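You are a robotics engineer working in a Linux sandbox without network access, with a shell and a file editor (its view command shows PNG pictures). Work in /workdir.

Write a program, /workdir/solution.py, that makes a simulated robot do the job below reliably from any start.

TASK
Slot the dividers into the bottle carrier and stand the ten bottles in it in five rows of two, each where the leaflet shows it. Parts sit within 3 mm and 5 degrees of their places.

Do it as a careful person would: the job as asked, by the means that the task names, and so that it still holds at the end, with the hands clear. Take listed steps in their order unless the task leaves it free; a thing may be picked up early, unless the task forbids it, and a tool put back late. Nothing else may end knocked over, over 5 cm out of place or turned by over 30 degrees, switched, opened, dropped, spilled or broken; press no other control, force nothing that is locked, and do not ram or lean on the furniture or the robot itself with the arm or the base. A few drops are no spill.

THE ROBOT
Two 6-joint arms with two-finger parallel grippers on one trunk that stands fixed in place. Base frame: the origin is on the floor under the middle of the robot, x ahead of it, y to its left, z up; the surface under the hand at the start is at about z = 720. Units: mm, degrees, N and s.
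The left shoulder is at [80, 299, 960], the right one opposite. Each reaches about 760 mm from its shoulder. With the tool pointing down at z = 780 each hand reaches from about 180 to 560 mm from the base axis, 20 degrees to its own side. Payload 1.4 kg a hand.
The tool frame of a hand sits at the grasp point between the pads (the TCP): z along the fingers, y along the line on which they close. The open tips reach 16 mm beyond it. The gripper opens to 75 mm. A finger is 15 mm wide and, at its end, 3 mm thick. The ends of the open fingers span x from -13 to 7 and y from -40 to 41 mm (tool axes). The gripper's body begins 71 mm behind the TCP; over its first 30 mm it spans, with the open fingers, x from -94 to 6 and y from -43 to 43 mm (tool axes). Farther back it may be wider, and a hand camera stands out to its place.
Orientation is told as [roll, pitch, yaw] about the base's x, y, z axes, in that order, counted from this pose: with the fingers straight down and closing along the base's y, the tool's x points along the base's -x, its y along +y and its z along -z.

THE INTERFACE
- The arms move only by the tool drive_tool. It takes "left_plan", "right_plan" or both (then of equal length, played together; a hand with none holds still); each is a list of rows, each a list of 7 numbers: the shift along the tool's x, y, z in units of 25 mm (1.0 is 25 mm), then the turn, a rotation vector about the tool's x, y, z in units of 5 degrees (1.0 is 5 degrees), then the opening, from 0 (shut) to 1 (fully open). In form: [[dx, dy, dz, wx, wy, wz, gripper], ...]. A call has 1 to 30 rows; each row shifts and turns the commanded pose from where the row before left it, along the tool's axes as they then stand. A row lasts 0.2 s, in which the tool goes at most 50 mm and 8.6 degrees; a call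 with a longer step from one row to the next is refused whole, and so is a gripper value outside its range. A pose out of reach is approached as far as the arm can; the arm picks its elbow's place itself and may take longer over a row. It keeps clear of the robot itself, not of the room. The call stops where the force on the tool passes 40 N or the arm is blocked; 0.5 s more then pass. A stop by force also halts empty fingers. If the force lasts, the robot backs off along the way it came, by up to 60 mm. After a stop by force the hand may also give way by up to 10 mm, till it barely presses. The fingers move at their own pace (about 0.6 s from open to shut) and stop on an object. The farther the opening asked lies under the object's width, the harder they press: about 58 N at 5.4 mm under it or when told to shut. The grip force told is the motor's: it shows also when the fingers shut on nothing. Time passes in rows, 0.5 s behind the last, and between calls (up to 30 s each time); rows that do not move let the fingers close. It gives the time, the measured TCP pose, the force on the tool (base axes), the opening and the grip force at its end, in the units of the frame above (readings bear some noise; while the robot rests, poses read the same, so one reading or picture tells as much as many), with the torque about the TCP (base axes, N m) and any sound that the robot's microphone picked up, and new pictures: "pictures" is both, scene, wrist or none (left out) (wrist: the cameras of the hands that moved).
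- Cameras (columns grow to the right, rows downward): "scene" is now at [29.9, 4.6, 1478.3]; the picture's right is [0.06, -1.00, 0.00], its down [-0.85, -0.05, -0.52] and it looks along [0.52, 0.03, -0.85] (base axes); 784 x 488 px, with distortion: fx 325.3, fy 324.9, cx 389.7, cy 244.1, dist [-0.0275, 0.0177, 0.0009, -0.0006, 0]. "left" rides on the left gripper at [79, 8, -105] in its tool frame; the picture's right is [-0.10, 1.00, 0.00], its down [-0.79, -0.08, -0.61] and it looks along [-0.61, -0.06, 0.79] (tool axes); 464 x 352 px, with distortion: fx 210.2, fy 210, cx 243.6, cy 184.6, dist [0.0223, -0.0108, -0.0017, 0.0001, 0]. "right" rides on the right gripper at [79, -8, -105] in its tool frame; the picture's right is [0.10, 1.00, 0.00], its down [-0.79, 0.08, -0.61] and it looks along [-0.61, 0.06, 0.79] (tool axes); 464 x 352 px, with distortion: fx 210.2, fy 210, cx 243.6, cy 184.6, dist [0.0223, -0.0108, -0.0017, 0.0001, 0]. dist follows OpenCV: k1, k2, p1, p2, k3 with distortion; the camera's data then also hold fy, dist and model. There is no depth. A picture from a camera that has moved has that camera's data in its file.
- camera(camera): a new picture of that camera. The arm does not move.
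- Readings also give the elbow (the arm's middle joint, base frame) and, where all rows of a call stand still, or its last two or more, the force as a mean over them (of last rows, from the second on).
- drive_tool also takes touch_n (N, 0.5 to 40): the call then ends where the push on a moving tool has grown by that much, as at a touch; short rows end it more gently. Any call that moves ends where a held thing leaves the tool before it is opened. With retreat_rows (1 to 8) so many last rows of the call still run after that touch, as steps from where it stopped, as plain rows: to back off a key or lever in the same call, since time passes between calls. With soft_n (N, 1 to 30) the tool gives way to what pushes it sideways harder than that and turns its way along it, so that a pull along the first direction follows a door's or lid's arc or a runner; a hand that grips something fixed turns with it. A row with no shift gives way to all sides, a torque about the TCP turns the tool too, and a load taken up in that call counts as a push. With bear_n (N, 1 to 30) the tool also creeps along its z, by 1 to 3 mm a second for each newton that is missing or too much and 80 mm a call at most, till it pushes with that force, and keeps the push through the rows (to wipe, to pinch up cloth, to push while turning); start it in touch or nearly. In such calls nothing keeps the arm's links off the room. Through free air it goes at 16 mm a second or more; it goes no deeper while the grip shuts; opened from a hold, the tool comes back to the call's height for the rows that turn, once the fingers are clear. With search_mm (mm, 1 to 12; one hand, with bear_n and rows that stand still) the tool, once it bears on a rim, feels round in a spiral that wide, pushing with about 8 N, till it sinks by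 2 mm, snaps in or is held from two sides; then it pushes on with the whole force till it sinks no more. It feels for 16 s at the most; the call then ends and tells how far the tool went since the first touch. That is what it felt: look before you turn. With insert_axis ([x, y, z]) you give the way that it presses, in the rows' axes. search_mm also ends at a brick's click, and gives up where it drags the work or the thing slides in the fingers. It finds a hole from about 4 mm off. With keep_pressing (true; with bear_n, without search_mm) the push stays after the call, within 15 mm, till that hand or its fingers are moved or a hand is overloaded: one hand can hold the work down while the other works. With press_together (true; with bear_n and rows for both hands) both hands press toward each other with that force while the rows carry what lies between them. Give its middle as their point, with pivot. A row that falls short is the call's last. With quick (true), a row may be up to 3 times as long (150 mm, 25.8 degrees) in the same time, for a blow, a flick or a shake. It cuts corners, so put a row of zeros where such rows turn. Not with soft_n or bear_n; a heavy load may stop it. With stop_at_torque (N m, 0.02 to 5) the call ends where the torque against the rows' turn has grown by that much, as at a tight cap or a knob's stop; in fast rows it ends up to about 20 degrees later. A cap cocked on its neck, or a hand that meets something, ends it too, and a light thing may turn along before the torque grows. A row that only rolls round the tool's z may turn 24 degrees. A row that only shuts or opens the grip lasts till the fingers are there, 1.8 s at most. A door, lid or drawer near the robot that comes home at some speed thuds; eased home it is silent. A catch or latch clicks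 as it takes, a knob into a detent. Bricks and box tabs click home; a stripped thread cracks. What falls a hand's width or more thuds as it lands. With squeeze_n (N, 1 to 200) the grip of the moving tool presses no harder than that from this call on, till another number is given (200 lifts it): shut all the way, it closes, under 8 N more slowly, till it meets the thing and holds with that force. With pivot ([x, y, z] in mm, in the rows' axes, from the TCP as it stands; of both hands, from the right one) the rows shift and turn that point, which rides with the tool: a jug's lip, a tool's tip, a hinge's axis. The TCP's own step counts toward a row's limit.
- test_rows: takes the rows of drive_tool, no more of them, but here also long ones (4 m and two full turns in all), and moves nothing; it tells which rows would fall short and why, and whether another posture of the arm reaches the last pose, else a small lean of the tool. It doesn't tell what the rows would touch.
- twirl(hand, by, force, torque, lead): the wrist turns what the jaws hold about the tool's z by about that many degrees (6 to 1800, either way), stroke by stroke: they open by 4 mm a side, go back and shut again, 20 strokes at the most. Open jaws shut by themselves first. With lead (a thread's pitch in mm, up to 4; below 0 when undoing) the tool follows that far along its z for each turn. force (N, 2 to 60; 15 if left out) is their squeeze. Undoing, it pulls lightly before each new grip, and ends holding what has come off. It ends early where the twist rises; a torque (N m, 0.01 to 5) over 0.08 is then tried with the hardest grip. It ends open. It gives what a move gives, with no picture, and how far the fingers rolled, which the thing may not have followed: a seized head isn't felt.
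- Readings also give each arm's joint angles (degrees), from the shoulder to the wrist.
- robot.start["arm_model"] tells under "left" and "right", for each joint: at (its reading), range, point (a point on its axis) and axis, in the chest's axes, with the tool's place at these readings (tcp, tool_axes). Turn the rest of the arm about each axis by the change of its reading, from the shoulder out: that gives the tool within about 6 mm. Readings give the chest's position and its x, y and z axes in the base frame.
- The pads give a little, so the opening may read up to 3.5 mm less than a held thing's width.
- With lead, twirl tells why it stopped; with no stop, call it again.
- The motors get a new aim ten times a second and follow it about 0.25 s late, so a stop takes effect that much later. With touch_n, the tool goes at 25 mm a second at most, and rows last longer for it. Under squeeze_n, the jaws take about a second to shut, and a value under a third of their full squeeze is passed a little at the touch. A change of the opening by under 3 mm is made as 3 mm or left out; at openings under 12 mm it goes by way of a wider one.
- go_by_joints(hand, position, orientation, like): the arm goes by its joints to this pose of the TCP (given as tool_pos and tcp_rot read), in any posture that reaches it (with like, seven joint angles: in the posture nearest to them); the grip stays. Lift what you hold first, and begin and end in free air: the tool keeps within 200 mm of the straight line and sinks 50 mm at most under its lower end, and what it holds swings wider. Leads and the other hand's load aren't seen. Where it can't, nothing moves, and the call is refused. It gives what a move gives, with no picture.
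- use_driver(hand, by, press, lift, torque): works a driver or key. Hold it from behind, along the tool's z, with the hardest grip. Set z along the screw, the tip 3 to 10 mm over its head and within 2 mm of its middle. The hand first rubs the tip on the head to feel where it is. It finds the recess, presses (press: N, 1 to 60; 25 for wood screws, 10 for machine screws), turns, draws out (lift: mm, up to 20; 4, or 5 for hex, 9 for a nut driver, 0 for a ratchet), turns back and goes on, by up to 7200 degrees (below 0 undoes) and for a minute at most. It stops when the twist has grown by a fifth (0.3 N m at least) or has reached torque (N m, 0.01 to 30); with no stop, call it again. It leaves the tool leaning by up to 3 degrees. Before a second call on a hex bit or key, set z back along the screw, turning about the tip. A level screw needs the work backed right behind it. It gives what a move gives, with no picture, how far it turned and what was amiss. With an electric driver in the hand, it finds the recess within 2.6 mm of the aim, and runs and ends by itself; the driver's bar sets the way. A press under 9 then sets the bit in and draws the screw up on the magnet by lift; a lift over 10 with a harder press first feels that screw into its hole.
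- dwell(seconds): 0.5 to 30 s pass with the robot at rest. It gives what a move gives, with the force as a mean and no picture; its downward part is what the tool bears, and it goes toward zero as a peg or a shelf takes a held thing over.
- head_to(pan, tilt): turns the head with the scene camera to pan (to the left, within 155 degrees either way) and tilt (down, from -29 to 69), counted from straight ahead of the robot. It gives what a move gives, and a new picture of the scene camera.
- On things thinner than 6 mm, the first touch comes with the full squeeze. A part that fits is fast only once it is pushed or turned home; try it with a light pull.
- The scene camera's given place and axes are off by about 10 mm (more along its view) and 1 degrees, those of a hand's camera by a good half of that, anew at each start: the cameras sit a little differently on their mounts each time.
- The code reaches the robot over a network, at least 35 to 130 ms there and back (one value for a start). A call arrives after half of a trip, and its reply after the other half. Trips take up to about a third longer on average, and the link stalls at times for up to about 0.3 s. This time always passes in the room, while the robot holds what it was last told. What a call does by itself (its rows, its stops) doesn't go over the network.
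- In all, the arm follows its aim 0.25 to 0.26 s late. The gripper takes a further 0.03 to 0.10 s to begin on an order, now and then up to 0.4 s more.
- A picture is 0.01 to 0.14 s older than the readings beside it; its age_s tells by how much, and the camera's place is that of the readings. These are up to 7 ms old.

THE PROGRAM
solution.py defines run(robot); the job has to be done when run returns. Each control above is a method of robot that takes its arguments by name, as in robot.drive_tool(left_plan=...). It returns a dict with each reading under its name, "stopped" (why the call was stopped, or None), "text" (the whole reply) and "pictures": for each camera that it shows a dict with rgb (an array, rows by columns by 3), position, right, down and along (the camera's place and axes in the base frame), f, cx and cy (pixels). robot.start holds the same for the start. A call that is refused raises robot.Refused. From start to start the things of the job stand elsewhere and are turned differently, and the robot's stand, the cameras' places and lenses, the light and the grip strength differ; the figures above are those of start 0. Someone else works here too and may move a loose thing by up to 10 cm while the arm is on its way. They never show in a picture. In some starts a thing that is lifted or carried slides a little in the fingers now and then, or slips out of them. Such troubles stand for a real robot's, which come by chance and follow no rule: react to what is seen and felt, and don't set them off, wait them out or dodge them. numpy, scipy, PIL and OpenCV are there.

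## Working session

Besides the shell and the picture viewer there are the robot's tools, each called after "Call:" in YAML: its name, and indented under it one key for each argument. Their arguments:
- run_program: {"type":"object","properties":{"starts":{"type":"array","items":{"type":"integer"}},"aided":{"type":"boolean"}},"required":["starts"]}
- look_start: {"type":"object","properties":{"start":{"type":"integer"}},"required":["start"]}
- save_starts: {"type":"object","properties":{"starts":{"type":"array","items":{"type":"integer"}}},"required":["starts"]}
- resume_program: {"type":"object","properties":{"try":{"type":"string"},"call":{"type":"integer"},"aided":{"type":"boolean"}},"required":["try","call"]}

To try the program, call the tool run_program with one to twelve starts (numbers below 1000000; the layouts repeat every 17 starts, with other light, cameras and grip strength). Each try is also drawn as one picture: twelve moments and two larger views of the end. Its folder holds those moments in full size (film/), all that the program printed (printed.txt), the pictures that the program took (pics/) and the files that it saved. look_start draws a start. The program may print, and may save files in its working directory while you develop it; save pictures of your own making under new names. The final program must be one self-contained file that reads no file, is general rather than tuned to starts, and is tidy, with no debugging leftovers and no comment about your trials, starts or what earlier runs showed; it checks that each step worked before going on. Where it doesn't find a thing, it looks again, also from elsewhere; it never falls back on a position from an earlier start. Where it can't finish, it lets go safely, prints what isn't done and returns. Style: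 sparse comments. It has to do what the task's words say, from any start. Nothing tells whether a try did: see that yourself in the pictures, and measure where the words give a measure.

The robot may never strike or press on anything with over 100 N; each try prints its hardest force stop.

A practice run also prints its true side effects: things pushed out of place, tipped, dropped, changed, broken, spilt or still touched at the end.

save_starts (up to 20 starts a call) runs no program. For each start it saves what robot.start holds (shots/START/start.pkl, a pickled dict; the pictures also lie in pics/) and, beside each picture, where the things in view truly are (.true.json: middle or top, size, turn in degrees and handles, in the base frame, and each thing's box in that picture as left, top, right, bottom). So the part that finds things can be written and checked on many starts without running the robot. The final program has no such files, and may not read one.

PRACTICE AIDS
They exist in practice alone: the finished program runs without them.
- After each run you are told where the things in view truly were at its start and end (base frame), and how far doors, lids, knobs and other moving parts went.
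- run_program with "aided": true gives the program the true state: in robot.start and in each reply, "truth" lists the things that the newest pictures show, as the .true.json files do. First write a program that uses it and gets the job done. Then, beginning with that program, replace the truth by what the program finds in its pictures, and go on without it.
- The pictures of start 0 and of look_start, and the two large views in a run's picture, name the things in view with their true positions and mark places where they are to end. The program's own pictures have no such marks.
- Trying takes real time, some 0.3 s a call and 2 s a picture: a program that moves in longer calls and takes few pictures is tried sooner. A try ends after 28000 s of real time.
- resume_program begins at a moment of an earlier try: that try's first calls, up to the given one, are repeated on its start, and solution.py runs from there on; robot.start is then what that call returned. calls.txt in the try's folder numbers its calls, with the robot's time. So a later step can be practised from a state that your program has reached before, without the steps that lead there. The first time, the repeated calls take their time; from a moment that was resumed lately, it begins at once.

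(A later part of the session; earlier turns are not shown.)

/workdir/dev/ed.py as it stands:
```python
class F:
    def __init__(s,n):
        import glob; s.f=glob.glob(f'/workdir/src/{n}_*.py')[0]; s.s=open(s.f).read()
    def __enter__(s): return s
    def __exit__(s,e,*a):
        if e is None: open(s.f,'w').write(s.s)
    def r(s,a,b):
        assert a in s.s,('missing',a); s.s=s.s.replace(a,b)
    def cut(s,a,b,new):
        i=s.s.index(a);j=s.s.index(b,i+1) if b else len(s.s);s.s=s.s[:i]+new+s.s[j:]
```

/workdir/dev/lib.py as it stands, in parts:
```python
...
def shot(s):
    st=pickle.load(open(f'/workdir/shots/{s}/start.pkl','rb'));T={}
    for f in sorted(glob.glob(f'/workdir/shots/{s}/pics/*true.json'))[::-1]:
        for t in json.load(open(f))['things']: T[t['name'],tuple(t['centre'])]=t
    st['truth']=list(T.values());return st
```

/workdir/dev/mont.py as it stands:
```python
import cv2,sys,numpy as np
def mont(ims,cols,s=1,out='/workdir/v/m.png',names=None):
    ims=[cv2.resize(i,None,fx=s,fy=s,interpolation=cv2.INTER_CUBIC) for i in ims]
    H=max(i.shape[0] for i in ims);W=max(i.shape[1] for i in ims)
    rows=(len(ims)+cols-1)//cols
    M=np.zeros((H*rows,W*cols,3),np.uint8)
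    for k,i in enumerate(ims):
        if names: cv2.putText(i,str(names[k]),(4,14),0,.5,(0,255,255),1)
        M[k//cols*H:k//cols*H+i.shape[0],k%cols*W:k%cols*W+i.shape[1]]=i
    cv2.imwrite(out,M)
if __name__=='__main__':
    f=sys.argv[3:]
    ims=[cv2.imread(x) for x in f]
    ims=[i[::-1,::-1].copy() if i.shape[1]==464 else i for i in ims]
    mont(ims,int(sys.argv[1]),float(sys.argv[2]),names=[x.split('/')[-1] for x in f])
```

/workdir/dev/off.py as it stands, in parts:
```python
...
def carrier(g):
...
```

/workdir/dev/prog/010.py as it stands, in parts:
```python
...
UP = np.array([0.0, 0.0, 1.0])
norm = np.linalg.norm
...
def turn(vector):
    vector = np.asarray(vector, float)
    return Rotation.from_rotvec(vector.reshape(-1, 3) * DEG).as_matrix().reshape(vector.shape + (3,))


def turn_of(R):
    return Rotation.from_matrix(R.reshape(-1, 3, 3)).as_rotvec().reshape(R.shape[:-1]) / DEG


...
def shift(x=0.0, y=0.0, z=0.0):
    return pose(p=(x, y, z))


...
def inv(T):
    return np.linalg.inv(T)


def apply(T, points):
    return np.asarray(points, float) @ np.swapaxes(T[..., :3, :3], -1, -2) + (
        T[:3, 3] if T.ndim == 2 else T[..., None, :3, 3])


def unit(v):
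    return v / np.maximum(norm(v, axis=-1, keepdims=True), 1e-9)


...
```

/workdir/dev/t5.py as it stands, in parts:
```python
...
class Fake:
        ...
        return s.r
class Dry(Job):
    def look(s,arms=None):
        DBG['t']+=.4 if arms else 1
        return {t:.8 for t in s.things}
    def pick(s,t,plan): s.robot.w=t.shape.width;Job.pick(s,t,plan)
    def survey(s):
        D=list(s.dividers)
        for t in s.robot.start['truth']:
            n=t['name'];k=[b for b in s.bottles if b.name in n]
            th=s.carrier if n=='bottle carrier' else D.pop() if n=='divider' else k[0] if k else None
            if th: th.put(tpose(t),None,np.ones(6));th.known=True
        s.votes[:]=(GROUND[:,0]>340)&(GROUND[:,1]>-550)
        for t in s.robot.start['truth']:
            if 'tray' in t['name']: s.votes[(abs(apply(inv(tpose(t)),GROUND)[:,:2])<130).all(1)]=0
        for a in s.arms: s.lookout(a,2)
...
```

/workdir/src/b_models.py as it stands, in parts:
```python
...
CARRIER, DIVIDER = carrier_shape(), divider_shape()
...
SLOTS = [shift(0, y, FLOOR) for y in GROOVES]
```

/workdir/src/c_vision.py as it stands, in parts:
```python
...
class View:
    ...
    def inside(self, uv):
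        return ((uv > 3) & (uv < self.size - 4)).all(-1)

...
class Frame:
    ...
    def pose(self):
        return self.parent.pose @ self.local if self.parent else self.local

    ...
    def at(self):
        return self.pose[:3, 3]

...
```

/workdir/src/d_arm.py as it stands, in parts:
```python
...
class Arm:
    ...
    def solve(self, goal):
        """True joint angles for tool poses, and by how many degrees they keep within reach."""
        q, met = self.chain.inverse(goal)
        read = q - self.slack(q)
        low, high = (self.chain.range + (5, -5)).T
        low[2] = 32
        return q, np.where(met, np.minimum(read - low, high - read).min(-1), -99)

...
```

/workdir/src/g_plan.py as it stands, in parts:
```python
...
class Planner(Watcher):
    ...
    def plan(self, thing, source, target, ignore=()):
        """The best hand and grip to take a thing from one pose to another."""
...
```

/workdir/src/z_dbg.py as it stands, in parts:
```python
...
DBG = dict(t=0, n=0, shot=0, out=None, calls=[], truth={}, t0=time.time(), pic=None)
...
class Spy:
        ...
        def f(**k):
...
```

View /workdir/v/m.png

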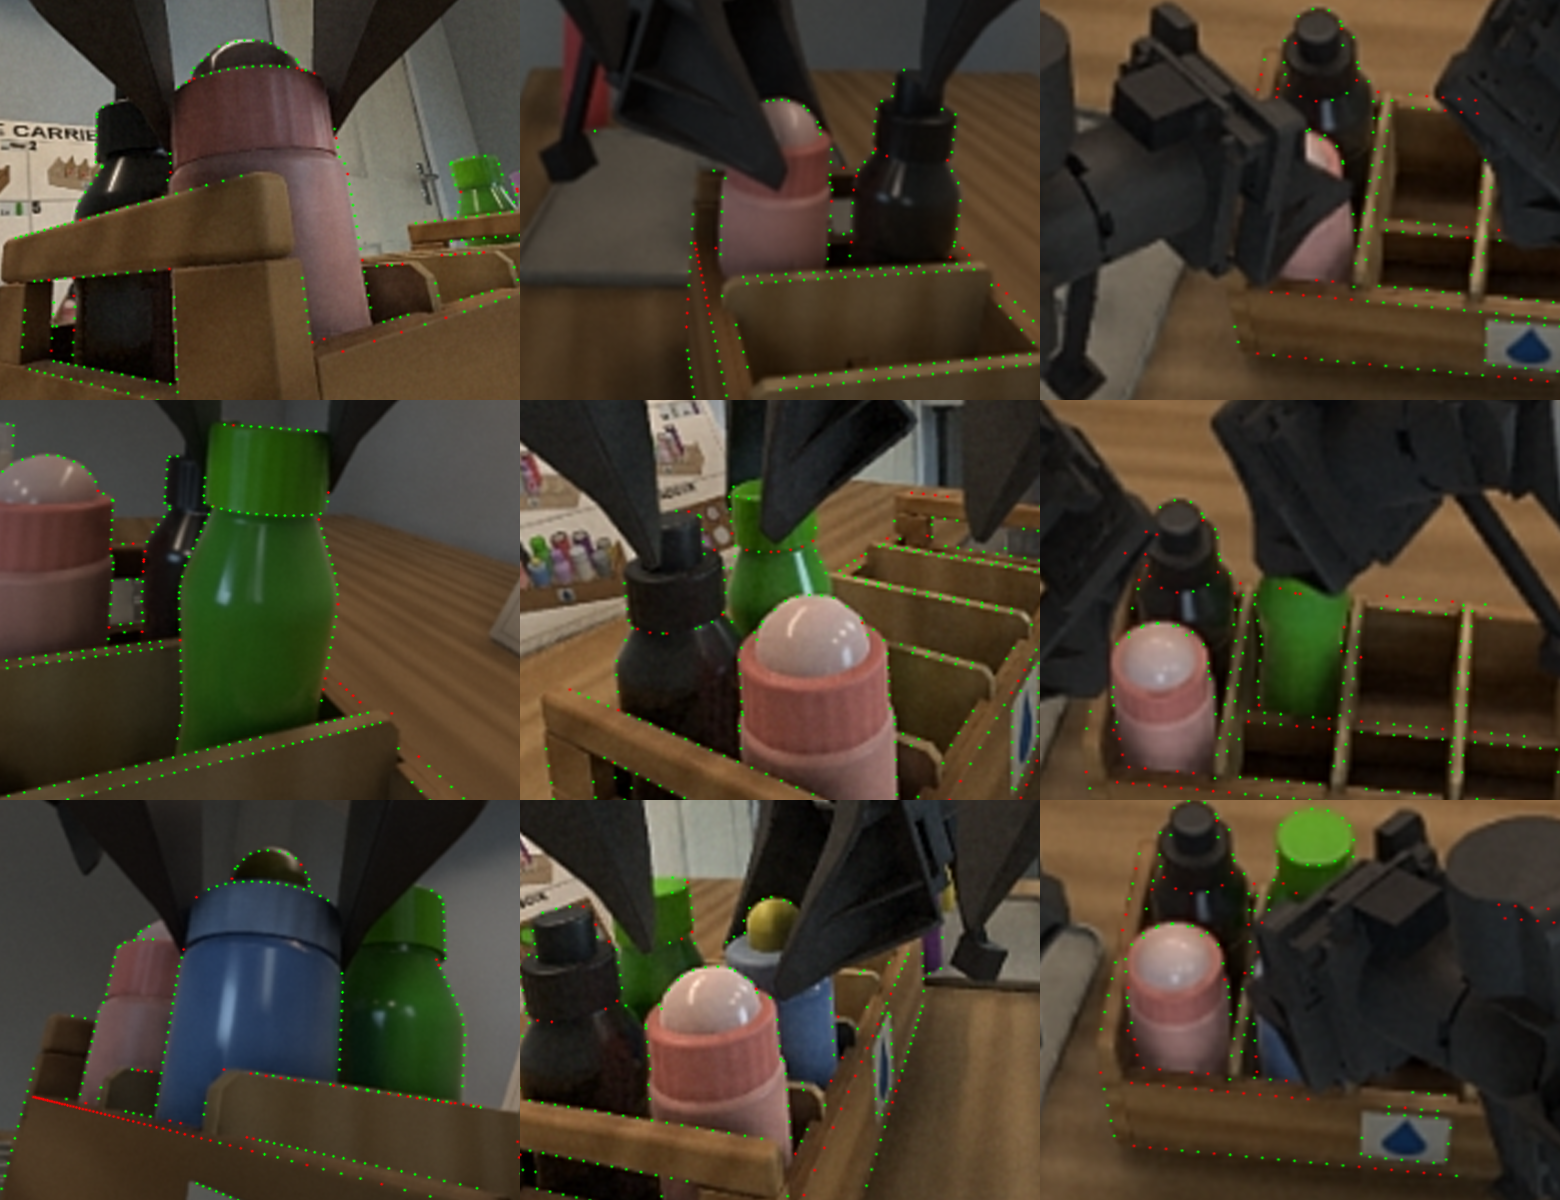

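```bash
cd /workdir/dev && python - <<'E'
from ed import F
with F('c') as f:
    f.r('''        i = at.astype(int)
        return a[i] + (b - a)[i] * (at - i)[:, None], unit(b - a)[i], bright[i]
''','''        i = at.astype(int)
        near, far = (at - i) * norm(a - eye, axis=1)[i], (i + 1 - at) * norm(b - eye, axis=1)[i]
        return a[i] + (b - a)[i] * (near / (near + far))[:, None], unit(b - a)[i], bright[i]
''')
with F('h') as f:
    f.r("root[:, 3] = give * np.r_","root[:, 3] = np.r_")
    f.r("'w', arm.width) #dbg","'w', arm.width, bias(self, arm)) #dbg")
with F('z') as f:
    f.r("class Spy:",'''def bias(job, arm):
    t = arm.held; L = [x for k in ('scene', 'left', 'right') for x in DBG['truth'].get(k, [])]
    c = [x for x in L if x['name'] == 'bottle carrier']; m = [x for x in L if t.name in x['name']]
    if not (c and m and t.shape.round and job.inside(t.pose)): return ''
    C = pose(turn([0, 0, c[0]['yaw'] + 90]), [*c[0]['centre'][:2], 720])
    e = apply(inv(job.carrier.pose), t.middle) - apply(inv(C), m[0]['centre']); y = unit((job.carrier.pose[:3, :3].T @ arm.pose[:3, 1]) * (1, 1, 0))
    return 'BIAS %s %d %.1f %.1f %.1f' % (t.name, t.at[2] - 730, e @ np.cross(y, UP), e @ y, e[2])
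class Spy:''')
E
(for i in 0 2 4 6 8 10 12 14 16; do python t5.py $i > /tmp/dry$i.txt 2>&1; done) & (for i in 1 3 5 7 9 11 13 15; do python t5.py $i > /tmp/dry$i.txt 2>&1; done); wait
cat > drysum.sh <<'E'
for i in $(seq 0 16); do echo $i $(grep PICK /tmp/dry$i.txt | sed -E 's/.*PICK (...).*\] (.)[a-z]+ merit (-?[0-9]+).*tilt ([0-9]+).*/\1\2:\3/') $(grep -c TROUBLE /tmp/dry$i.txt) $(tail -1 /tmp/dry$i.txt | cut -c1-60); done
E
bash drysum.sh
```

```text
0 corl:30 divl:20 divr:24 divr:19 divr:25 blar:26 49 cpu 14.081517219543457
1 corl:30 divl:24 pinl:29 divl:23 whil:30 blar:25 48 cpu 13.344524621963501
2 corl:30 divl:23 divl:24 pinl:29 divl:17 blar:24 49 cpu 13.537131786346436
3 corl:30 divl:23 pinl:29 divl:15 blar:23 47 cpu 12.6212899684906
4 corl:30 divl:26 divl:25 pinl:29 divl:24 whil:30 divl:20 blar:25 47 cpu 14.555418729782104
5 corl:30 divl:23 pinl:29 divl:23 whil:30 blar:22 23 lib.Trouble: out of reach
6 corl:30 divl:22 pinl:29 divl:16 blar:20 28 lib.Trouble: out of reach
7 corl:30 divl:24 pinl:29 divl:23 whil:29 corl:28 corl:28 30 lib.Trouble: out of reach
8 corl:28 56 cpu 10.417330741882324
9 corl:30 divl:16 divr:24 divr:27 divr:27 blar:26 51 cpu 14.230358362197876
10 corl:29 divl:23 pinl:29 divl:16 blar:20 47 cpu 13.319122314453125
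11 corl:29 56 cpu 11.889806747436523
12 corl:30 divl:23 pinl:29 divl:23 whil:30 divl:15 blar:26 47 cpu 15.28748369216919
13 corl:29 divl:20 divr:22 divr:26 blar:25 52 cpu 14.949434995651245
14 corl:30 divl:23 divr:24 divr:21 blar:26 49 cpu 14.411912202835083
15 corl:29 divl:23 divr:25 divr:22 divr:27 pinl:29 divl:16 blar:26 16 lib.Trouble: out of reach
16 corl:30 divl:25 pinl:29 divl:22 whil:30 divl:16 blar:25 47 cpu 14.928102493286133
```

```bash
cd /workdir/dev && cat /tmp/dry*.txt | grep TROUBLE | cut -d' ' -f2- | sed 's/^[0-9. ]*//' | sort | uniq -c | sort -rn | head -8; grep -B12 -m1 TROUBLE /tmp/dry4.txt | cut -c1-170;  grep -B6 -m1 TROUBLE /tmp/dry8.txt | cut -c1-170; grep -B4 -m1 TROUBLE /tmp/dry1.txt | cut -c1-170; python - <<'E'
from lib import *
from t5 import Dry,Fake
for n in range(17):
    j=Dry(Fake(shot(n)));DBG['out']=open('/dev/null','w');j.survey();d=min(j.dividers,key=lambda d:d.at[1]);e=max(j.dividers,key=lambda d:d.at[1]);a=j.arms[0]
    r=[]
    for s in SLOTS[2:]:
        P=j.carrier.pose@s@DIVIDER.grips;r.append(a.solve(np.array([P,shift(z=85)@P]))[1].min(0).max())
    print(n,j.carrier.at[:2],turn_of(j.carrier.pose[:3,:3])[2].round(),'reach',np.array(r),'near',[round(j.plan(d,d.pose,j.carrier.pose@s,j.bottles).merit) for s in SLOTS],'far',[round(j.plan(e,e.pose,j.carrier.pose@s,j.bottles).merit) for s in SLOTS])
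E
```

```text
    269 TROUBLE the black is caught on something
    163 TROUBLE the coral does not go down
    146 TROUBLE the black does not go down
     57 TROUBLE the coral is caught on something
     56 TROUBLE the black does not get over its cell
     31 TROUBLE the white does not go down
     10 TROUBLE the black cannot be brought to its place
      7 TROUBLE the coral does not get over its cell
 27.2     nudge [ 0.    1.18  0.   -0.42  0.    0.  ] got [ 0.    0.26 -0.5  -0.39 -0.    0.  ] urge [0. 0. 0. 0. 0. 0.]
 28.2   hold 0.8 slid [ 0. -0.  0.] [-0. -0.  0.] w 46.78 
 28.2    steer [-3.41  0.02 -8.55 -0.   -0.26 -0.  ]
 29.6     nudge [0.   1.22 0.   0.3  0.   0.  ] got [ 0.    0.29 -0.51  0.27 -0.    0.  ] urge [0.   0.25 0.   0.   0.   0.  ]
 30.6   hold 0.8 slid [ 0. -0.  0.] [-0. -0.  0.] w 46.78 
 30.6    steer [-4.33  0.02 -8.77 -0.   -0.33 -0.  ]
 32.0     nudge [ 0.    0.    1.95 -0.91  0.    0.  ] got [ 0.   -0.94  1.44 -0.93 -0.    0.  ] urge [0.  0.5 0.  0.  0.  0. ]
 33.0   hold 0.8 slid [ 0. -0.  0.] [-0. -0.  0.] w 46.78 
 33.0    steer [-2.88  0.02 -9.02  0.    0.04 -0.  ]
 34.6    land 14.83 left [9.5  5.43 8.53]
 36.2    land 8.42 left [11.82  6.75  8.55]
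 37.8    land 8.41 left [14.29  8.16  8.67]
 37.8 TROUBLE the coral does not go down
 15.8   travel left room [16.54 28.  ] via [459.92 259.01 970.3 ] [ 597.99  298.97 1071.43] [658.12 220.33 901.43] lack 0.0 0.0 0.0
 21.4    follow left 23 coral short [-0.    1.46  0.86 -2.23  0.05  0.  ] way [ 1  1  1 -1  1  1] err [12.01 -1.68 26.41]
 22.4   hold 0.8 slid [-0.  0.  0.] [ 0. -0. -0.] w 46.78 
 22.4 STAND coral
 25.4    follow left 10 coral short [-0.    1.41  0.8  -2.18  0.    0.  ] way [ 0  1  1 -1  0  0] err [12.85 -1.77 25.35]
 26.4   hold 0.8 slid [-0.  0.  0.] [ 0. -0. -0.] w 46.78 
 26.4 TROUBLE the coral is caught on something
 33.2    steer [-2.76  0.78 -9.71  0.11  0.07  0.01]
 34.8    land 15.51 left [10.24  4.1   9.18]
 36.4    land 9.06 left [12.76  5.11  9.21]
 38.0    land 9.06 left [15.45  6.19  9.34]
 38.0 TROUBLE the coral does not go down
0 [580.  10.] 15.0 reach [34.94 18.61] near [26, 23, 21, -42] far [26, 23, 20, -42]
1 [559.  -4.] -2.0 reach [50.15 42.63] near [26, 24, 23, 16] far [26, 24, 23, 16]
2 [549. -10.] -9.0 reach [55.94 48.39] near [26, 25, 23, 17] far [26, 25, 23, 17]
3 [573.  -6.] -4.0 reach [52.17 43.16] near [26, 23, 23, 15] far [25, 23, 23, 15]
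4 [530.   9.] -7.0 reach [57.35 49.41] near [27, 27, 25, 21] far [27, 27, 25, 20]
5 [575.  -2.] -4.0 reach [52.76 43.54] near [25, 24, 23, 16] far [26, 24, 23, 16]
6 [574. -21.] -14.0 reach [57.87 52.07] near [23, 23, 23, 16] far [23, 23, 22, 16]
7 [562.   6.] 0.0 reach [49.21 42.01] near [27, 25, 23, 16] far [27, 25, 23, 16]
8 [569.  17.] 10.0 reach [42.21 31.5 ] near [27, 23, 22, 12] far [27, 24, 23, 12]
9 [534.  15.] 3.0 reach [49.91 41.14] near [27, 26, 24, 17] far [27, 26, 23, 17]
10 [575.  13.] -4.0 reach [54.01 47.02] near [25, 24, 23, 16] far [25, 24, 23, 16]
11 [562. -18.] -21.0 reach [61.68 57.66] near [24, 23, 23, 19] far [24, 24, 24, 19]
12 [555. -12.] -2.0 reach [49.42 41.08] near [26, 24, 23, 16] far [26, 24, 23, 16]
13 [528.   3.] -9.0 reach [58.25 50.61] near [27, 27, 25, 21] far [27, 27, 25, 20]
14 [533.  -4.] -2.0 reach [51.71 42.97] near [27, 26, 23, 17] far [27, 25, 23, 17]
15 [526.  -1.] -1.0 reach [51.14 43.8 ] near [27, 26, 23, 17] far [27, 26, 23, 17]
16 [548.  -6.] -7.0 reach [54.92 46.76] near [27, 25, 23, 17] far [27, 25, 24, 17]
```

```bash
cd /workdir/dev && sed -i 's/^class Dry(Job):/Arm.lead=lambda s,w,q=None:np.zeros(6)\nclass Dry(Job):/' t5.py && cat > dry.sh <<'E'
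cd /workdir/dev
(for i in 0 2 4 6 8 10 12 14 16; do python t5.py $i > /tmp/dry$i.txt 2>&1; done) & (for i in 1 3 5 7 9 11 13 15; do python t5.py $i > /tmp/dry$i.txt 2>&1; done); wait
bash drysum.sh
E
bash dry.sh
```

```text
0 corl:30 divl:25 divl:23 divl:23 divl:23 pinl:28 divl:23 divr:24 divr:24 divr:24 whil:30 divl:20 divr:25 divr:25 divr:25 divr:21 divr:23 divr:23 divr:23 blar:26 pinl:17 grer:17 blur:16 corr:22 lilr:21 purr:18 whil:16 yelr:21 grer:17 0 cpu 17.781164169311523
1 corl:30 divl:25 divl:24 divl:24 divl:24 pinl:29 divl:24 divl:24 divl:24 divl:24 whil:28 divl:23 divr:24 divr:24 divr:24 divl:17 blar:25 pinl:18 grer:21 blur:17 corl:20 lilr:23 purr:26 whil:18 yelr:24 grer:18 3 cpu 15.875779867172241
2 corl:30 divl:25 divl:24 divl:24 divl:24 pinl:29 divl:25 divl:24 divl:24 divl:24 whil:29 divl:23 divl:24 divl:24 divl:24 divl:18 blar:24 pinl:18 grer:23 blur:17 corl:21 lilr:22 purr:27 whil:18 yelr:27 grer:18 3 cpu 16.769657135009766
3 corl:30 divl:25 divl:24 divl:24 divl:24 pinl:29 divl:23 divl:24 divl:24 divl:24 whil:29 divl:23 divl:24 divl:24 divl:24 divl:16 blar:23 pinl:18 grer:18 blur:17 corl:21 lilr:23 purr:27 whil:18 yelr:26 grer:18 3 cpu 15.746697902679443
4 corl:30 divl:27 divl:24 divl:24 divl:24 pinl:29 divl:26 divl:24 divl:24 divl:24 whil:29 divl:24 divl:24 divl:24 divl:24 divl:21 blar:25 pinl:18 grer:23 blur:17 corl:21 lilr:23 purr:28 whil:18 yelr:27 grer:18 3 cpu 17.005234718322754
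5 corl:30 divl:25 divl:24 divl:24 divl:24 pinl:29 divl:23 divl:24 divl:24 divl:24 whil:29 divl:23 divl:24 divl:24 divl:24 divl:17 blar:22 pinl:18 grer:18 blur:17 corl:21 lilr:23 purr:27 whil:18 yelr:22 grer:18 3 cpu 16.721471071243286
6 corl:30 divl:23 divl:23 divl:23 divl:23 pinl:29 divl:23 divl:25 divl:25 divl:25 whil:29 divl:22 divl:24 divl:24 divl:24 divl:18 blar:20 pinl:18 grer:18 blur:18 corl:21 lilr:22 purr:27 whil:18 yelr:27 grer:18 3 cpu 16.477481365203857
7 corl:30 divl:26 divl:24 divl:24 divl:24 pinl:29 divl:24 divl:24 divl:24 divl:24 whil:29 divl:23 divr:24 divr:24 divr:24 divl:17 blar:25 pinl:17 grer:17 blur:18 corl:20 lilr:23 purr:26 whil:18 yelr:19 grer:18 3 cpu 17.069771766662598
8 corl:28 divl:26 divl:23 divl:23 divl:23 pinl:29 divl:23 divr:24 divr:24 divr:24 whil:30 divl:22 divr:24 divr:24 divr:24 divl:12 blar:26 pinl:19 grer:17 blur:18 corl:21 lilr:22 purr:21 whil:18 yelr:23 grer:18 3 cpu 16.151792764663696
9 corl:30 divl:26 divl:23 divl:23 divl:23 pinl:29 divl:26 divl:24 divl:24 divl:24 whil:29 divl:22 divr:24 divr:24 divr:24 whil:30 divl:16 blar:26 pinl:18 grer:23 blur:18 corl:21 lilr:23 purr:27 whil:18 yelr:24 grer:18 3 cpu 17.249095678329468
10 corl:29 divl:25 divl:24 divl:24 divl:24 pinl:29 divl:23 divl:24 divl:24 divl:24 whil:28 divl:23 divl:24 divl:24 divl:24 divl:17 blar:20 pinl:18 grer:17 blur:16 corl:21 lilr:23 purr:27 whil:18 yelr:22 grer:18 3 cpu 16.29143214225769
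11 corl:29 divl:23 divl:23 divl:23 divl:23 pinl:29 divl:23 divl:25 divl:25 divl:25 whil:30 divl:24 divl:25 divl:25 divl:25 divl:20 blar:17 pinl:17 grer:23 blur:18 corl:21 lilr:22 purr:28 whil:19 yelr:28 grer:19 3 cpu 16.703049898147583
12 corl:30 divl:25 divl:24 divl:24 divl:24 pinl:29 divl:23 divl:24 divl:24 divl:24 whil:30 divl:23 divr:24 divr:24 divr:24 divl:17 blar:26 pinl:16 grer:22 blur:17 corl:20 lilr:23 purr:27 whil:18 yelr:23 grer:18 3 cpu 16.585230112075806
13 corl:29 divl:27 divl:24 divl:24 divl:24 pinl:29 divl:26 divl:24 divl:24 divl:24 whil:28 divl:24 divl:24 divl:24 divl:24 divl:21 blar:25 pinl:18 grer:23 blur:17 corl:21 lilr:22 purr:28 whil:18 yelr:27 grer:18 3 cpu 18.22514796257019
14 corl:30 divl:26 divl:24 divl:24 divl:24 pinl:29 divl:25 divl:24 divl:24 divl:24 whil:29 divl:22 divr:24 divr:24 divr:24 divl:18 blar:26 pinl:18 grer:23 blur:17 corl:21 lilr:23 purr:27 whil:18 yelr:23 grer:18 3 cpu 17.187123775482178
15 corl:29 divl:26 divl:24 divl:24 divl:24 pinl:29 divl:26 divl:24 divl:24 divl:24 whil:28 divl:22 divr:24 divr:24 divr:24 whil:30 divl:17 blar:26 pinl:18 grer:23 blur:18 corl:21 lilr:23 purr:27 whil:18 yelr:23 grer:18 3 cpu 17.959031105041504
16 corl:30 divl:26 divl:24 divl:24 divl:24 pinl:29 divl:25 divl:24 divl:24 divl:24 whil:29 divl:23 divl:24 divl:24 divl:24 divl:18 blar:25 pinl:17 grer:23 blur:17 corl:21 lilr:23 purr:27 whil:18 yelr:23 grer:18 3 cpu 16.918010234832764
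```

```bash
cd /workdir; wc -l src/*.py; cat src/i_job.py; cat build.sh; cat dev/dry.sh
```

```text
  105 src/a_geo.py
  183 src/b_models.py
  350 src/c_vision.py
  168 src/d_arm.py
  170 src/e_move.py
  121 src/f_watch.py
  109 src/g_plan.py
  184 src/h_hand.py
  150 src/i_job.py
   55 src/z_dbg.py
 1595 total


# ---------------------------------------------------------------- the job

Step = namedtuple("Step", "name things place")


class Job(Handler):
    def __init__(self, robot):
        super().__init__(robot)
        self.steps = [Step("divider %d" % (i + 1), self.dividers, slot) for i, slot in enumerate(SLOTS)]
        self.steps += [Step(b.name + " bottle", [b], CELLS[b.name]) for b in self.bottles]

    def offset(self, thing, place):
        """How far the thing is from a place in the carrier, in mm, a degree of lean counting 0.7."""
        T = inv(self.carrier.pose @ place) @ thing.pose
        return max(norm(apply(T, thing.shape.middle) - thing.shape.middle), 0.7 * np.arccos(min(T[2, 2], 1)) / DEG)

    def error(self, step):
        return min((self.offset(t, step.place) for t in step.things if t.known and t.parent not in self.arms), default=np.inf)

    def take(self, thing, plan, target):
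        if plan.merit < -20:
            raise Trouble("there is no grip for the %s" % thing.name)
        self.make_way(plan, thing, target)
        self.pick(thing, plan)

    def set_aside(self, thing, near, least=-10):
        """Stands a bottle on a free spot from which it can be taken to its cell."""
        best = least, None, None
        for spot in self.spots(thing, near):
            plan = self.plan(thing, thing.pose, spot)
            if plan.merit > best[0]:
                merit = min(plan.merit, self.plan(thing, spot, self.carrier.pose @ CELLS[thing.name]).merit)
                log('  spot', spot[:3, 3], plan.merit, merit) #dbg
                if merit > best[0]:
                    best = merit + 1, plan, spot
                if merit > 18:
                    break
        _, plan, spot = best
        if plan:
            self.take(thing, plan, spot)
            self.stand(plan.arm, lambda: spot)

    def clear_grip(self, thing, target):
        """Sets aside the bottles that stand in the way of the best grip."""
        bottles = [b for b in self.bottles if b.known and not b.parent and b is not thing]
        plan = self.plan(thing, thing.pose, target, bottles)
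        for bottle in bottles:
            sweep = pose(p=box((0,), (0,), (0, 30, 60))) @ thing.pose @ plan.pick
            skin = hand_skin(round(self.opening(thing.shape, thing.pose)))
            if plan.merit > -20 and self.clearance(sweep, skin, bottle.solids(), 0).min() < 16:
                self.set_aside(bottle, bottle.at)

    def fetch_divider(self, target):
        """Takes a loose divider or, where its hand cannot reach the slot, one from a nearer slot."""
        seated = [d for d in self.dividers if d.known and min(self.offset(d, slot) for slot in SLOTS) < 6]
        loose = [d for d in self.dividers if d.known and d not in seated]
        if not loose:
            raise Trouble("a divider is missing")
        thing = min(loose, key=lambda d: norm(d.at - target[:3, 3]))
        if self.plan(thing, thing.pose, target, self.bottles).merit < GOOD:
            thing = max([thing] + seated, key=lambda d: self.plan(d, d.pose, target, self.bottles).merit)
        self.clear_grip(thing, target)
        self.take(thing, self.plan(thing, thing.pose, target), target)

    def fetch_bottle(self, thing, target):
        if not thing.known:
            raise Trouble("the %s bottle is missing" % thing.name)
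        plan = self.plan(thing, thing.pose, target)
        if plan.merit < GOOD:
            self.set_aside(thing, target[:3, 3], plan.merit + 4)
            plan = self.plan(thing, thing.pose, target)
        if plan.merit < 0:
            self.clear_grip(thing, target)
            plan = self.plan(thing, thing.pose, target)
        self.take(thing, plan, target)

    def do(self, step):
        def place():
            return self.carrier.pose @ step.place

        if not self.holder():
            if step.things is self.dividers:
                self.fetch_divider(place())
            else:
                self.fetch_bottle(step.things[0], place())
        arm = self.holder()
        if arm.held not in step.things or self.plan_held(arm, place()).merit < -20:
            self.put_down(arm)
        elif step.things is self.dividers:
            self.slot_in(arm, place)
        else:
            self.stand(arm, place)

    def holder(self):
        return next((arm for arm in self.arms if arm.held), None)

    def put_down(self, arm):
        """Frees the hand of a thing that cannot go to its place as it is held."""
        thing = arm.held
        if thing.shape.round:
            places = self.spots(thing, thing.at)
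        else:
            places = [self.carrier.pose @ s.place for s in self.steps if thing in s.things and self.error(s) > 20]
        best = max(places, key=lambda T: self.plan_held(arm, T).merit)
        (self.stand if thing.shape.round else self.slot_in)(arm, lambda: best)

    def recover(self):
        """Draws the hands back and finds again what is not where it was."""
        for arm in self.arms:
            if arm.held and arm.width < arm.held.shape.width / 6:
                arm.held.put(arm.held.pose, None, np.ones(6))
                arm.held.known, arm.held = False, None
            if arm.held:
                return self.glide(arm, shift(z=self.rise(arm.held.pose)) @ arm.pose, learn=False)
            if arm.opening == 0:
                self.grip(arm, arm.width + 11)
                self.glide(arm, shift(z=40) @ arm.pose)
        for index in (0, 1, 2):
            for arm in self.arms:
                self.lookout(arm, index)
            self.look()
            for lying in (False, True):
                self.find([t for t in self.things if not t.known], lying=lying)
            if all(t.known for t in self.things):
                break

    def work(self):
        self.survey()
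        tries = dict.fromkeys((s.name for s in self.steps), 0)
        while step := next((s for s in self.steps if self.error(s) > 2.2 and tries[s.name] < 4), None):
            tries[step.name] += 1
            log('STEP', step.name, tries[step.name], self.error(step)) #dbg
            try:
                self.do(step)
            except Trouble as trouble:
                log('TROUBLE', trouble) #dbg
                self.recover()
        for arm in self.arms:
            self.lookout(arm, 1)
        self.look()
        for b in self.bottles: log('FINAL', b.name, *rel(self, b, CELLS[b.name])[:4]) #dbg


def rel(job, thing, place): #dbg
    T = inv(job.carrier.pose @ place) @ thing.pose #dbg
    return apply(T, thing.shape.middle) - thing.shape.middle, np.arccos(min(T[2, 2], 1)) / DEG, 'true', true(job, thing, job.carrier, place), 'carrier', job.carrier.at[:2], turn_of(job.carrier.pose[:3, :3])[2] #dbg
def run(robot):
    Job(robot).work()
#!/bin/bash
cd /workdir
if [ "$1" = final ]; then cat src/[a-y]_*.py | grep -v '#dbg$' > solution.py; else cat src/*.py > solution.py; fi
python -c "import ast;ast.parse(open('/workdir/solution.py').read())" && wc -l solution.py
n=$(ls runs | tail -1 | cut -c1-3); cp solution.py dev/prog/$(printf %03d $((10#$n+1))).py
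cd /workdir/dev
(for i in 0 2 4 6 8 10 12 14 16; do python t5.py $i > /tmp/dry$i.txt 2>&1; done) & (for i in 1 3 5 7 9 11 13 15; do python t5.py $i > /tmp/dry$i.txt 2>&1; done); wait
bash drysum.sh
```

```bash
cd /workdir; cat src/h_hand.py; cat src/g_plan.py
```

```text
# ---------------------------------------------------------------- handling

class Handler(Planner):
    """Picks things up and puts them down under the cameras' watch."""

    def steer(self, arm, aim, tolerance, rounds, landing=False):
        """Corrects the tool by sight until it, or the foot of its load, lies as at the pose aim().

        With landing, the error is judged as it will be once the shoulder has lowered the load.
        Gives the error that is left, as a multiple of the tolerance."""
        urge = np.zeros(6)
        for left in range(rounds, -1, -1):
            point = arm.held.local[:3, 3] if arm.held else np.zeros(3)
            goal, here = aim(), apply(arm.pose, point)
            error = np.r_[apply(goal, point) - here, turn_of(goal[:3, :3] @ arm.pose[:3, :3].T)]
            J = arm.chain.jacobian(arm.joints, here)[1]
            across = unit(goal[:3, 1] * (1, 1, 0))
            W = np.kron(np.eye(2), [np.cross(across, UP), across, UP]) / np.array(tolerance)[:, None]
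            if landing:
                W[:, 2] -= W @ J[:, 1] / J[2, 1]
            miss = W @ error
            if landing:
                W[2, 2] = 1 / tolerance[2]
                miss[2] = (error[2] + tolerance[2] + 1) / tolerance[2]
            log('   steer', miss * tolerance) #dbg
            if abs(miss).max() < 1 or not left:
                return abs(miss).max()
            urge = self.nudge(arm, W @ J, miss, urge)
            if arm.held:
                self.check_hold(arm)
            else:
                self.look([arm])

    def pick(self, thing, plan):
        arm, shape = plan.arm, thing.shape
        log('PICK', thing.name, thing.at, arm.name, 'merit', plan.merit, 'at', plan.pick[:3, 3], 'tilt', np.arccos(-plan.pick[2, 2]) / DEG) #dbg
        above = shift(z=apply(thing.pose, shape.skin)[:, 2].max() + 30 - (thing.pose @ plan.pick)[2, 3])
        goal = above @ thing.pose @ plan.pick
        self.travel(arm, goal, self.opening(shape, thing.pose))
        if (self.look()[thing] or 0) < SEEN or distance(above @ thing.pose @ plan.pick, goal) > 30:
            raise Trouble("the %s is not where it was" % thing.name)
        self.steer(arm, lambda: above @ thing.pose @ plan.pick, (8, (arm.opening - shape.width) / 4, 12, 4, 4, 4), 2)
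        self.glide(arm, thing.pose @ plan.pick)
        self.look([arm])
        if self.steer(arm, lambda: thing.pose @ plan.pick, (2.5, 2, 3, 1.5, 2.5, 5 if shape.round else 1.5), 5) > 2:
            raise Trouble("the hand does not get to the %s" % thing.name)
        self.grip(arm, 0)
        log('  gripped', arm.width, shape.width, DBG['last'][arm.name + '_gripper_force']) #dbg
        if not max(shape.width - 6, 0.8) < arm.width < shape.width + 2:
            raise Trouble("the grip missed the %s" % thing.name)
        self.attach(thing, arm)
        self.glide(arm, shift(z=self.rise(thing.pose)) @ arm.pose, learn=False)
        self.check_hold(arm)

    def attach(self, thing, arm):
        """The pads centre the thing and square it up; its other errors stay."""
        T = inv(arm.pose) @ thing.pose
        pinch = apply(inv(T), (0, 0, 0)) * ((0, 0, 1) if thing.shape.round else (1, 0, 1))
        axis = T[:3, 2 if thing.shape.round else 1]
        square = unit(axis * ((1, 0, 1) if thing.shape.round else (0, 1, 0)))
        R = turn(np.cross(axis, square) / DEG) @ T[:3, :3]
        arm.held = thing
        thing.put(arm.pose @ pose(R, apply(T, pinch) * (1, 0, 1) - R @ pinch), arm, (1, 0.6, 1, 0.4, 0.6, 0.4), arm.pose)

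    def detach(self, arm):
        thing, T = arm.held, arm.held.pose
        parent, level = (self.carrier, TABLE + FLOOR) if self.inside(T) else (None, TABLE)
        if thing.shape.round and upright(T):
            thing.put(shift(*T[:2, 3], level), parent, (1.5, 1.5, 0.2, 0.05, 0.05, 0))
        else:
            thing.put(T, parent, (1, 1, 4, 1, 1, 0.5))
        arm.held = None

    def check_hold(self, arm):
        """Measures anew how the thing lies in the fingers, since it may have slid or turned there."""
        thing = arm.held
        before = thing.local #dbg
        if arm.width < thing.shape.width / 6:
            raise Trouble("the %s has left the hand" % thing.name)
        R, give = thing.local[:3, :3].T, 0.5 if thing.shape.round else 1.5
        root = np.zeros((6, 4))
        root[:3, :2], root[:3, 2] = give * R[:, ::2], 2.5 * thing.pose[2, :3]
        root[:, 3] = np.r_[R @ np.cross((0, 1, 0), thing.local[:3, 3]) * DEG, R[:, 1]]
        self.belief.loosen(thing.slot, root)
        quality = self.look()[thing] or 0
        if quality < 0.6:
            turned = arm.pose @ pose(turn(box((0,), range(-42, 43, 6), (0,)))) @ thing.local
            poses = [shift(z=z) @ T for T in turned for z in (0, -10)]
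            quality = self.belief.choose(thing, self.views, poses, (4, 4, 4, 2, 2, 1), max(quality + 0.04, SEEN), arm) or quality
        log('  hold', quality, 'slid', (inv(before) @ thing.local)[:3, 3], turn_of((inv(before) @ thing.local)[:3, :3]), 'w', arm.width, bias(self, arm)) #dbg
        if quality < SEEN:
            raise Trouble("the %s is not seen in the hand" % thing.name)

    def release(self, arm):
        """Lets go of the held thing and draws the hand off."""
        thing = arm.held
        self.detach(arm)
        self.relax(arm)
        self.grip(arm, arm.width + 11)
        self.glide(arm, shift(z=apply(thing.pose, thing.shape.skin)[:, 2].max() + 32 - arm.pose[2, 3]) @ arm.pose)
        if (self.look()[thing] or 0) < SEEN:
            raise Trouble("the %s is not where it was put" % thing.name)

    def carry(self, arm, place):
        """Brings the held thing over the pose place(). Gives the tool's pose as a function of the thing's height."""
        thing = arm.held

        def aim(z):
            return shift(z=z) @ place() @ plan.put @ inv(plan.pick) @ inv(thing.local)

        for _ in range(3):
            plan = self.plan_held(arm, place())
            if plan.merit < -20:
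                raise Trouble("the %s cannot be brought to its place" % thing.name)
            self.make_way(plan, thing, place())
            goal = aim(self.rise(place()))
            self.travel(arm, goal)
            self.check_hold(arm)
            if distance(aim(self.rise(place())), goal) < 20:
                return aim
        raise Trouble("the place of the %s keeps moving" % thing.name)

    def stand(self, arm, place):
        """Stands the held bottle at the pose place()."""
        thing, aim = arm.held, self.carry(arm, place)
        log('STAND', thing.name) #dbg
        if self.inside(place()):
            for height, lower in ((self.rise(place()), 42), (42, 6)):
                if self.steer(arm, lambda: aim(height), (2.2, 2.2, 8, 1.2, 1.2, 5), 5) > 1.8:
                    raise Trouble("the %s does not get over its cell" % thing.name)
                self.lower(arm, aim, lower)
            self.steer(arm, lambda: aim(0), (0.8, 0.8, 3.5, 1.2, 1.2, 6), 8, landing=True)
        else:
            self.lower(arm, aim, 6)
            self.steer(arm, lambda: aim(0), (8, 8, 5, 2, 2, 8), 3, landing=True)
        self.land(arm, aim)
        self.release(arm)
        log('STOOD', thing.name, *rel(self, thing, inv(self.carrier.pose) @ place())[:4]) #dbg

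    def lower(self, arm, aim, height):
        self.glide(arm, aim(height), 7, learn=False)
        self.check_hold(arm)
        if arm.pose[2, 3] > aim(height + 12)[2, 3] or not upright(arm.held.pose):
            raise Trouble("the %s is caught on something" % arm.held.name)

    def land(self, arm, aim):
        """Lowers the held thing onto its foot by the shoulder alone."""
        for push in (0.3, 0.6, 0.9):
            sink = -arm.chain.jacobian(arm.joints)[1][2, 1]
            step = max(arm.pose[2, 3] - aim(0)[2, 3], 0) / sink * np.eye(6)[1]
            lead = arm.lead((1 + push) * np.eye(6)[1])
            self.drive(arm, [arm.q + lead + k * step for k in (0.5, 1, 1, 1)] + [arm.q + step + arm.lead(0)])
            log('   land', step[1] * sink, 'left', ((arm.pose - aim(0)) @ arm.held.local)[:3, 3]) #dbg
            if arm.pose[2, 3] - aim(0)[2, 3] < 1.5:
                return
        if arm.pose[2, 3] - aim(0)[2, 3] > 6:
            raise Trouble("the %s does not go down" % arm.held.name)

    def slot_in(self, arm, place):
        """Lowers the held divider down its grooves to the pose place()."""
        thing, aim, mouth = arm.held, self.carry(arm, place), WALL - FLOOR
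        slot = inv(self.carrier.pose) @ place() #dbg
        log('SLOT', slot[1, 3]) #dbg
        for _ in range(4):
            self.glide(arm, aim(mouth + 8), 5)
            self.check_hold(arm)
            self.steer(arm, lambda: aim(mouth + 7), (1.2, 0.9, 5, 1.5, 1.2, 0.6), 7)
            self.glide(arm, aim(mouth - 20), 4, learn=False)
            self.check_hold(arm)
            log('  entered', *rel(self, thing, slot)) #dbg
            if thing.at[2] < TABLE + WALL - 9 and upright(thing.pose):
                break
        else:
            raise Trouble("the divider does not enter its grooves")
        for push in (3, 10, 20):
            self.glide(arm, aim(-push), 5, learn=False)
            self.check_hold(arm)
            log('  down', *rel(self, thing, slot)) #dbg
            if thing.at[2] < TABLE + FLOOR + 1.5:
                break
        self.release(arm)
        log('SLOTTED', *rel(self, thing, slot)) #dbg


# ---------------------------------------------------------------- planning

Plan = namedtuple("Plan", "merit arm pick put")
GOOD = 10


def upright(T):
    return T[2, 2] > np.cos(8 * DEG)


class Planner(Watcher):
    """Chooses hands, grips, spots to set things aside on, and viewpoints."""

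    def inside(self, T):
        return (abs(apply(inv(self.carrier.pose), T[:3, 3])[:2]) < (70, 160)).all()

    def rise(self, T):
        """How far a thing has to be above that pose to be clear of its surroundings."""
        if not self.inside(T):
            return 40
        at_end = abs(apply(inv(self.carrier.pose), T[:3, 3])[1]) > 105
        return max(TABLE + (HANDLE if at_end else FLOOR + DIVIDER.height) + 14 - T[2, 3], 40)

    def opening(self, shape, T):
        return min(shape.width + (12 if self.inside(T) else 30), OPEN)

    def merits(self, arm, shape, grips, T, opening, solids):
        """For each grip on a thing at T: its best merit, and the tool's pose in the thing's frame for it."""
        grips = spin(shape.spins)[:, None] @ grips
        poses = T @ grips
        merit = np.full(poses.shape[:2], -199.0)
        outward = unit((T[:3, 3] - arm.chain.points[0]) * (1, 1, 0))
        ok = (poses[..., :3, 1] @ np.cross(UP, outward) > -0.5) & (poses[..., 2, 2] < -0.1)
        if ok.any():
            q, reach = arm.solve(np.array([poses[ok], shift(z=self.rise(T)) @ poses[ok]]))
            reach = reach.min(0)
            ok[ok], q, reach = reach > -4, q[:, reach > -4], reach[reach > -4]
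        if ok.any():
            room = self.clearance(poses[ok], hand_skin(round(opening)), solids, TABLE + (12 if upright(T) else -4))
            merit[ok] = (np.minimum(room, 20) + 3 * np.minimum(room - 8, 0) - 0.03 * abs(q[0, :, 5])
                         + 0.3 * np.minimum(reach, 20) + 4 * np.minimum(reach, 0))
        return merit.max(0), grips[merit.argmax(0), np.arange(grips.shape[1])]

    def plan(self, thing, source, target, ignore=()):
        """The best hand and grip to take a thing from one pose to another."""
        shape, plans = thing.shape, []
        for arm in self.arms:
            solids = self.obstacles(arm, [thing, *ignore])
            first, picks = self.merits(arm, shape, shape.grips, source, self.opening(shape, source), solids)
            second, puts = self.merits(arm, shape, shape.grips, target, shape.width + 8, solids)
            merit = np.minimum(first, second) + 0.2 * np.maximum(first, second)
            merit -= 0.12 * abs(shape.grips[:, 0, 3]) + 4 * shape.grips[:, 0, 2] ** 2
            i = merit.argmax()
            plans.append(Plan(merit[i], arm, picks[i], puts[i]))
        return max(plans, key=lambda plan: plan.merit)

    def plan_held(self, arm, target):
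        """The best way to put the held thing at a pose, as it really lies in the fingers."""
        shape, grip = arm.held.shape, inv(arm.held.local)
        merit, put = self.merits(arm, shape, grip[None], target, shape.width + 8, self.obstacles(arm))
        return Plan(merit[0], arm, grip, put[0])

    def spots(self, thing, near):
        """Free places on the bare table, nearest first, that are not in the way of a divider's handling."""
        bare = (self.votes > 0.02).reshape(len(np.unique(GROUND[:, 0])), -1).astype(np.uint8)
        room = 10 * cv2.distanceTransform(np.pad(cv2.medianBlur(bare, 3), 1), cv2.DIST_L2, 5)[1:-1, 1:-1].ravel()
        spots = GROUND[room >= 50]
        solids = np.vstack([t.solids() for t in self.things if t.known and t is not thing])
        spots = spots[heights(solids, spots + 40 * UP).max(1).min(0) > 55]
        loose = [d.pose for d in self.dividers if d.known and not d.parent]
        for T in loose + [self.carrier.pose @ slot for slot in SLOTS if loose]:
            spots = spots[(abs(apply(inv(T), spots)[:, :2]) > (240, 90)).any(1)]
        chosen = []
        for spot in spots[np.argsort(norm(spots - near, axis=1))]:
            if all(norm(spot - other) > 45 for other in chosen):
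                chosen.append(spot)
        return [pose(p=spot) for spot in chosen[:10]]

    def make_way(self, plan, thing, target):
        """Puts the idle hand where it is clear of the work and sees the target across the other's line of sight."""
        arm, skin = self.other(plan.arm), hand_skin(round(OPEN))
        work = np.array([shift(z=z) @ T for T in (thing.pose @ plan.pick, target @ plan.put) for z in (0, 90)])
        q = plan.arm.solve(work)[0]
        busy = np.vstack([plan.arm.solids(q) for q in np.vstack([q, np.linspace(q[1], q[3], 6)])])
        may_stay = self.clearance(arm.pose, skin, busy) > 40
        if may_stay and not self.inside(target):
            return
        focus, options = target[:3, 3] + 90 * UP, [arm.pose]
        for far, yaw, dip in product(range(220, 600, 40), range(10, 90, 15), (30, 42, 54)):
            T = tool((0, 0, 0), -arm.side * yaw, 68 - dip)
            sight = turn([0, 0, -arm.side * yaw]) @ turn([0, dip, 0])[:, 0]
            options.append(pose(p=focus - far * sight - (T @ arm.camera.local)[:3, 3]) @ T)
        options = np.array(options)
        eyes = (options @ arm.camera.local)[:, :3, 3]
        across = unit((focus - eyes) * (1, 1, 0)) @ work[2, :3, 1]
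        screens = np.vstack([self.obstacles(arm, [thing]), plan.arm.solids(q[2])])
        marks = apply(target, thing.shape.skin)
        seen = np.array([1.05 - hidden(screens, eye, marks, 0).mean() for eye in eyes])
        score = seen * (0.1 + across ** 2) / norm(focus - eyes, axis=1) * (arm.solve(options)[1] > 0)
        score[0] *= (3 if plan.arm.held else 1.4) * may_stay
        for i in np.argsort(-score)[:np.count_nonzero(score)]:
            if not i:
                return
            if self.clearance(options[i], skin, busy) > 55 and self.clearance(options[i], skin, self.obstacles(arm)) > 40:
                log('  observer', arm.name, eyes[i], 'across', across[i], 'seen', seen[i]) #dbg
                return self.travel(arm, options[i], OPEN)
        self.lookout(arm, 0)
```

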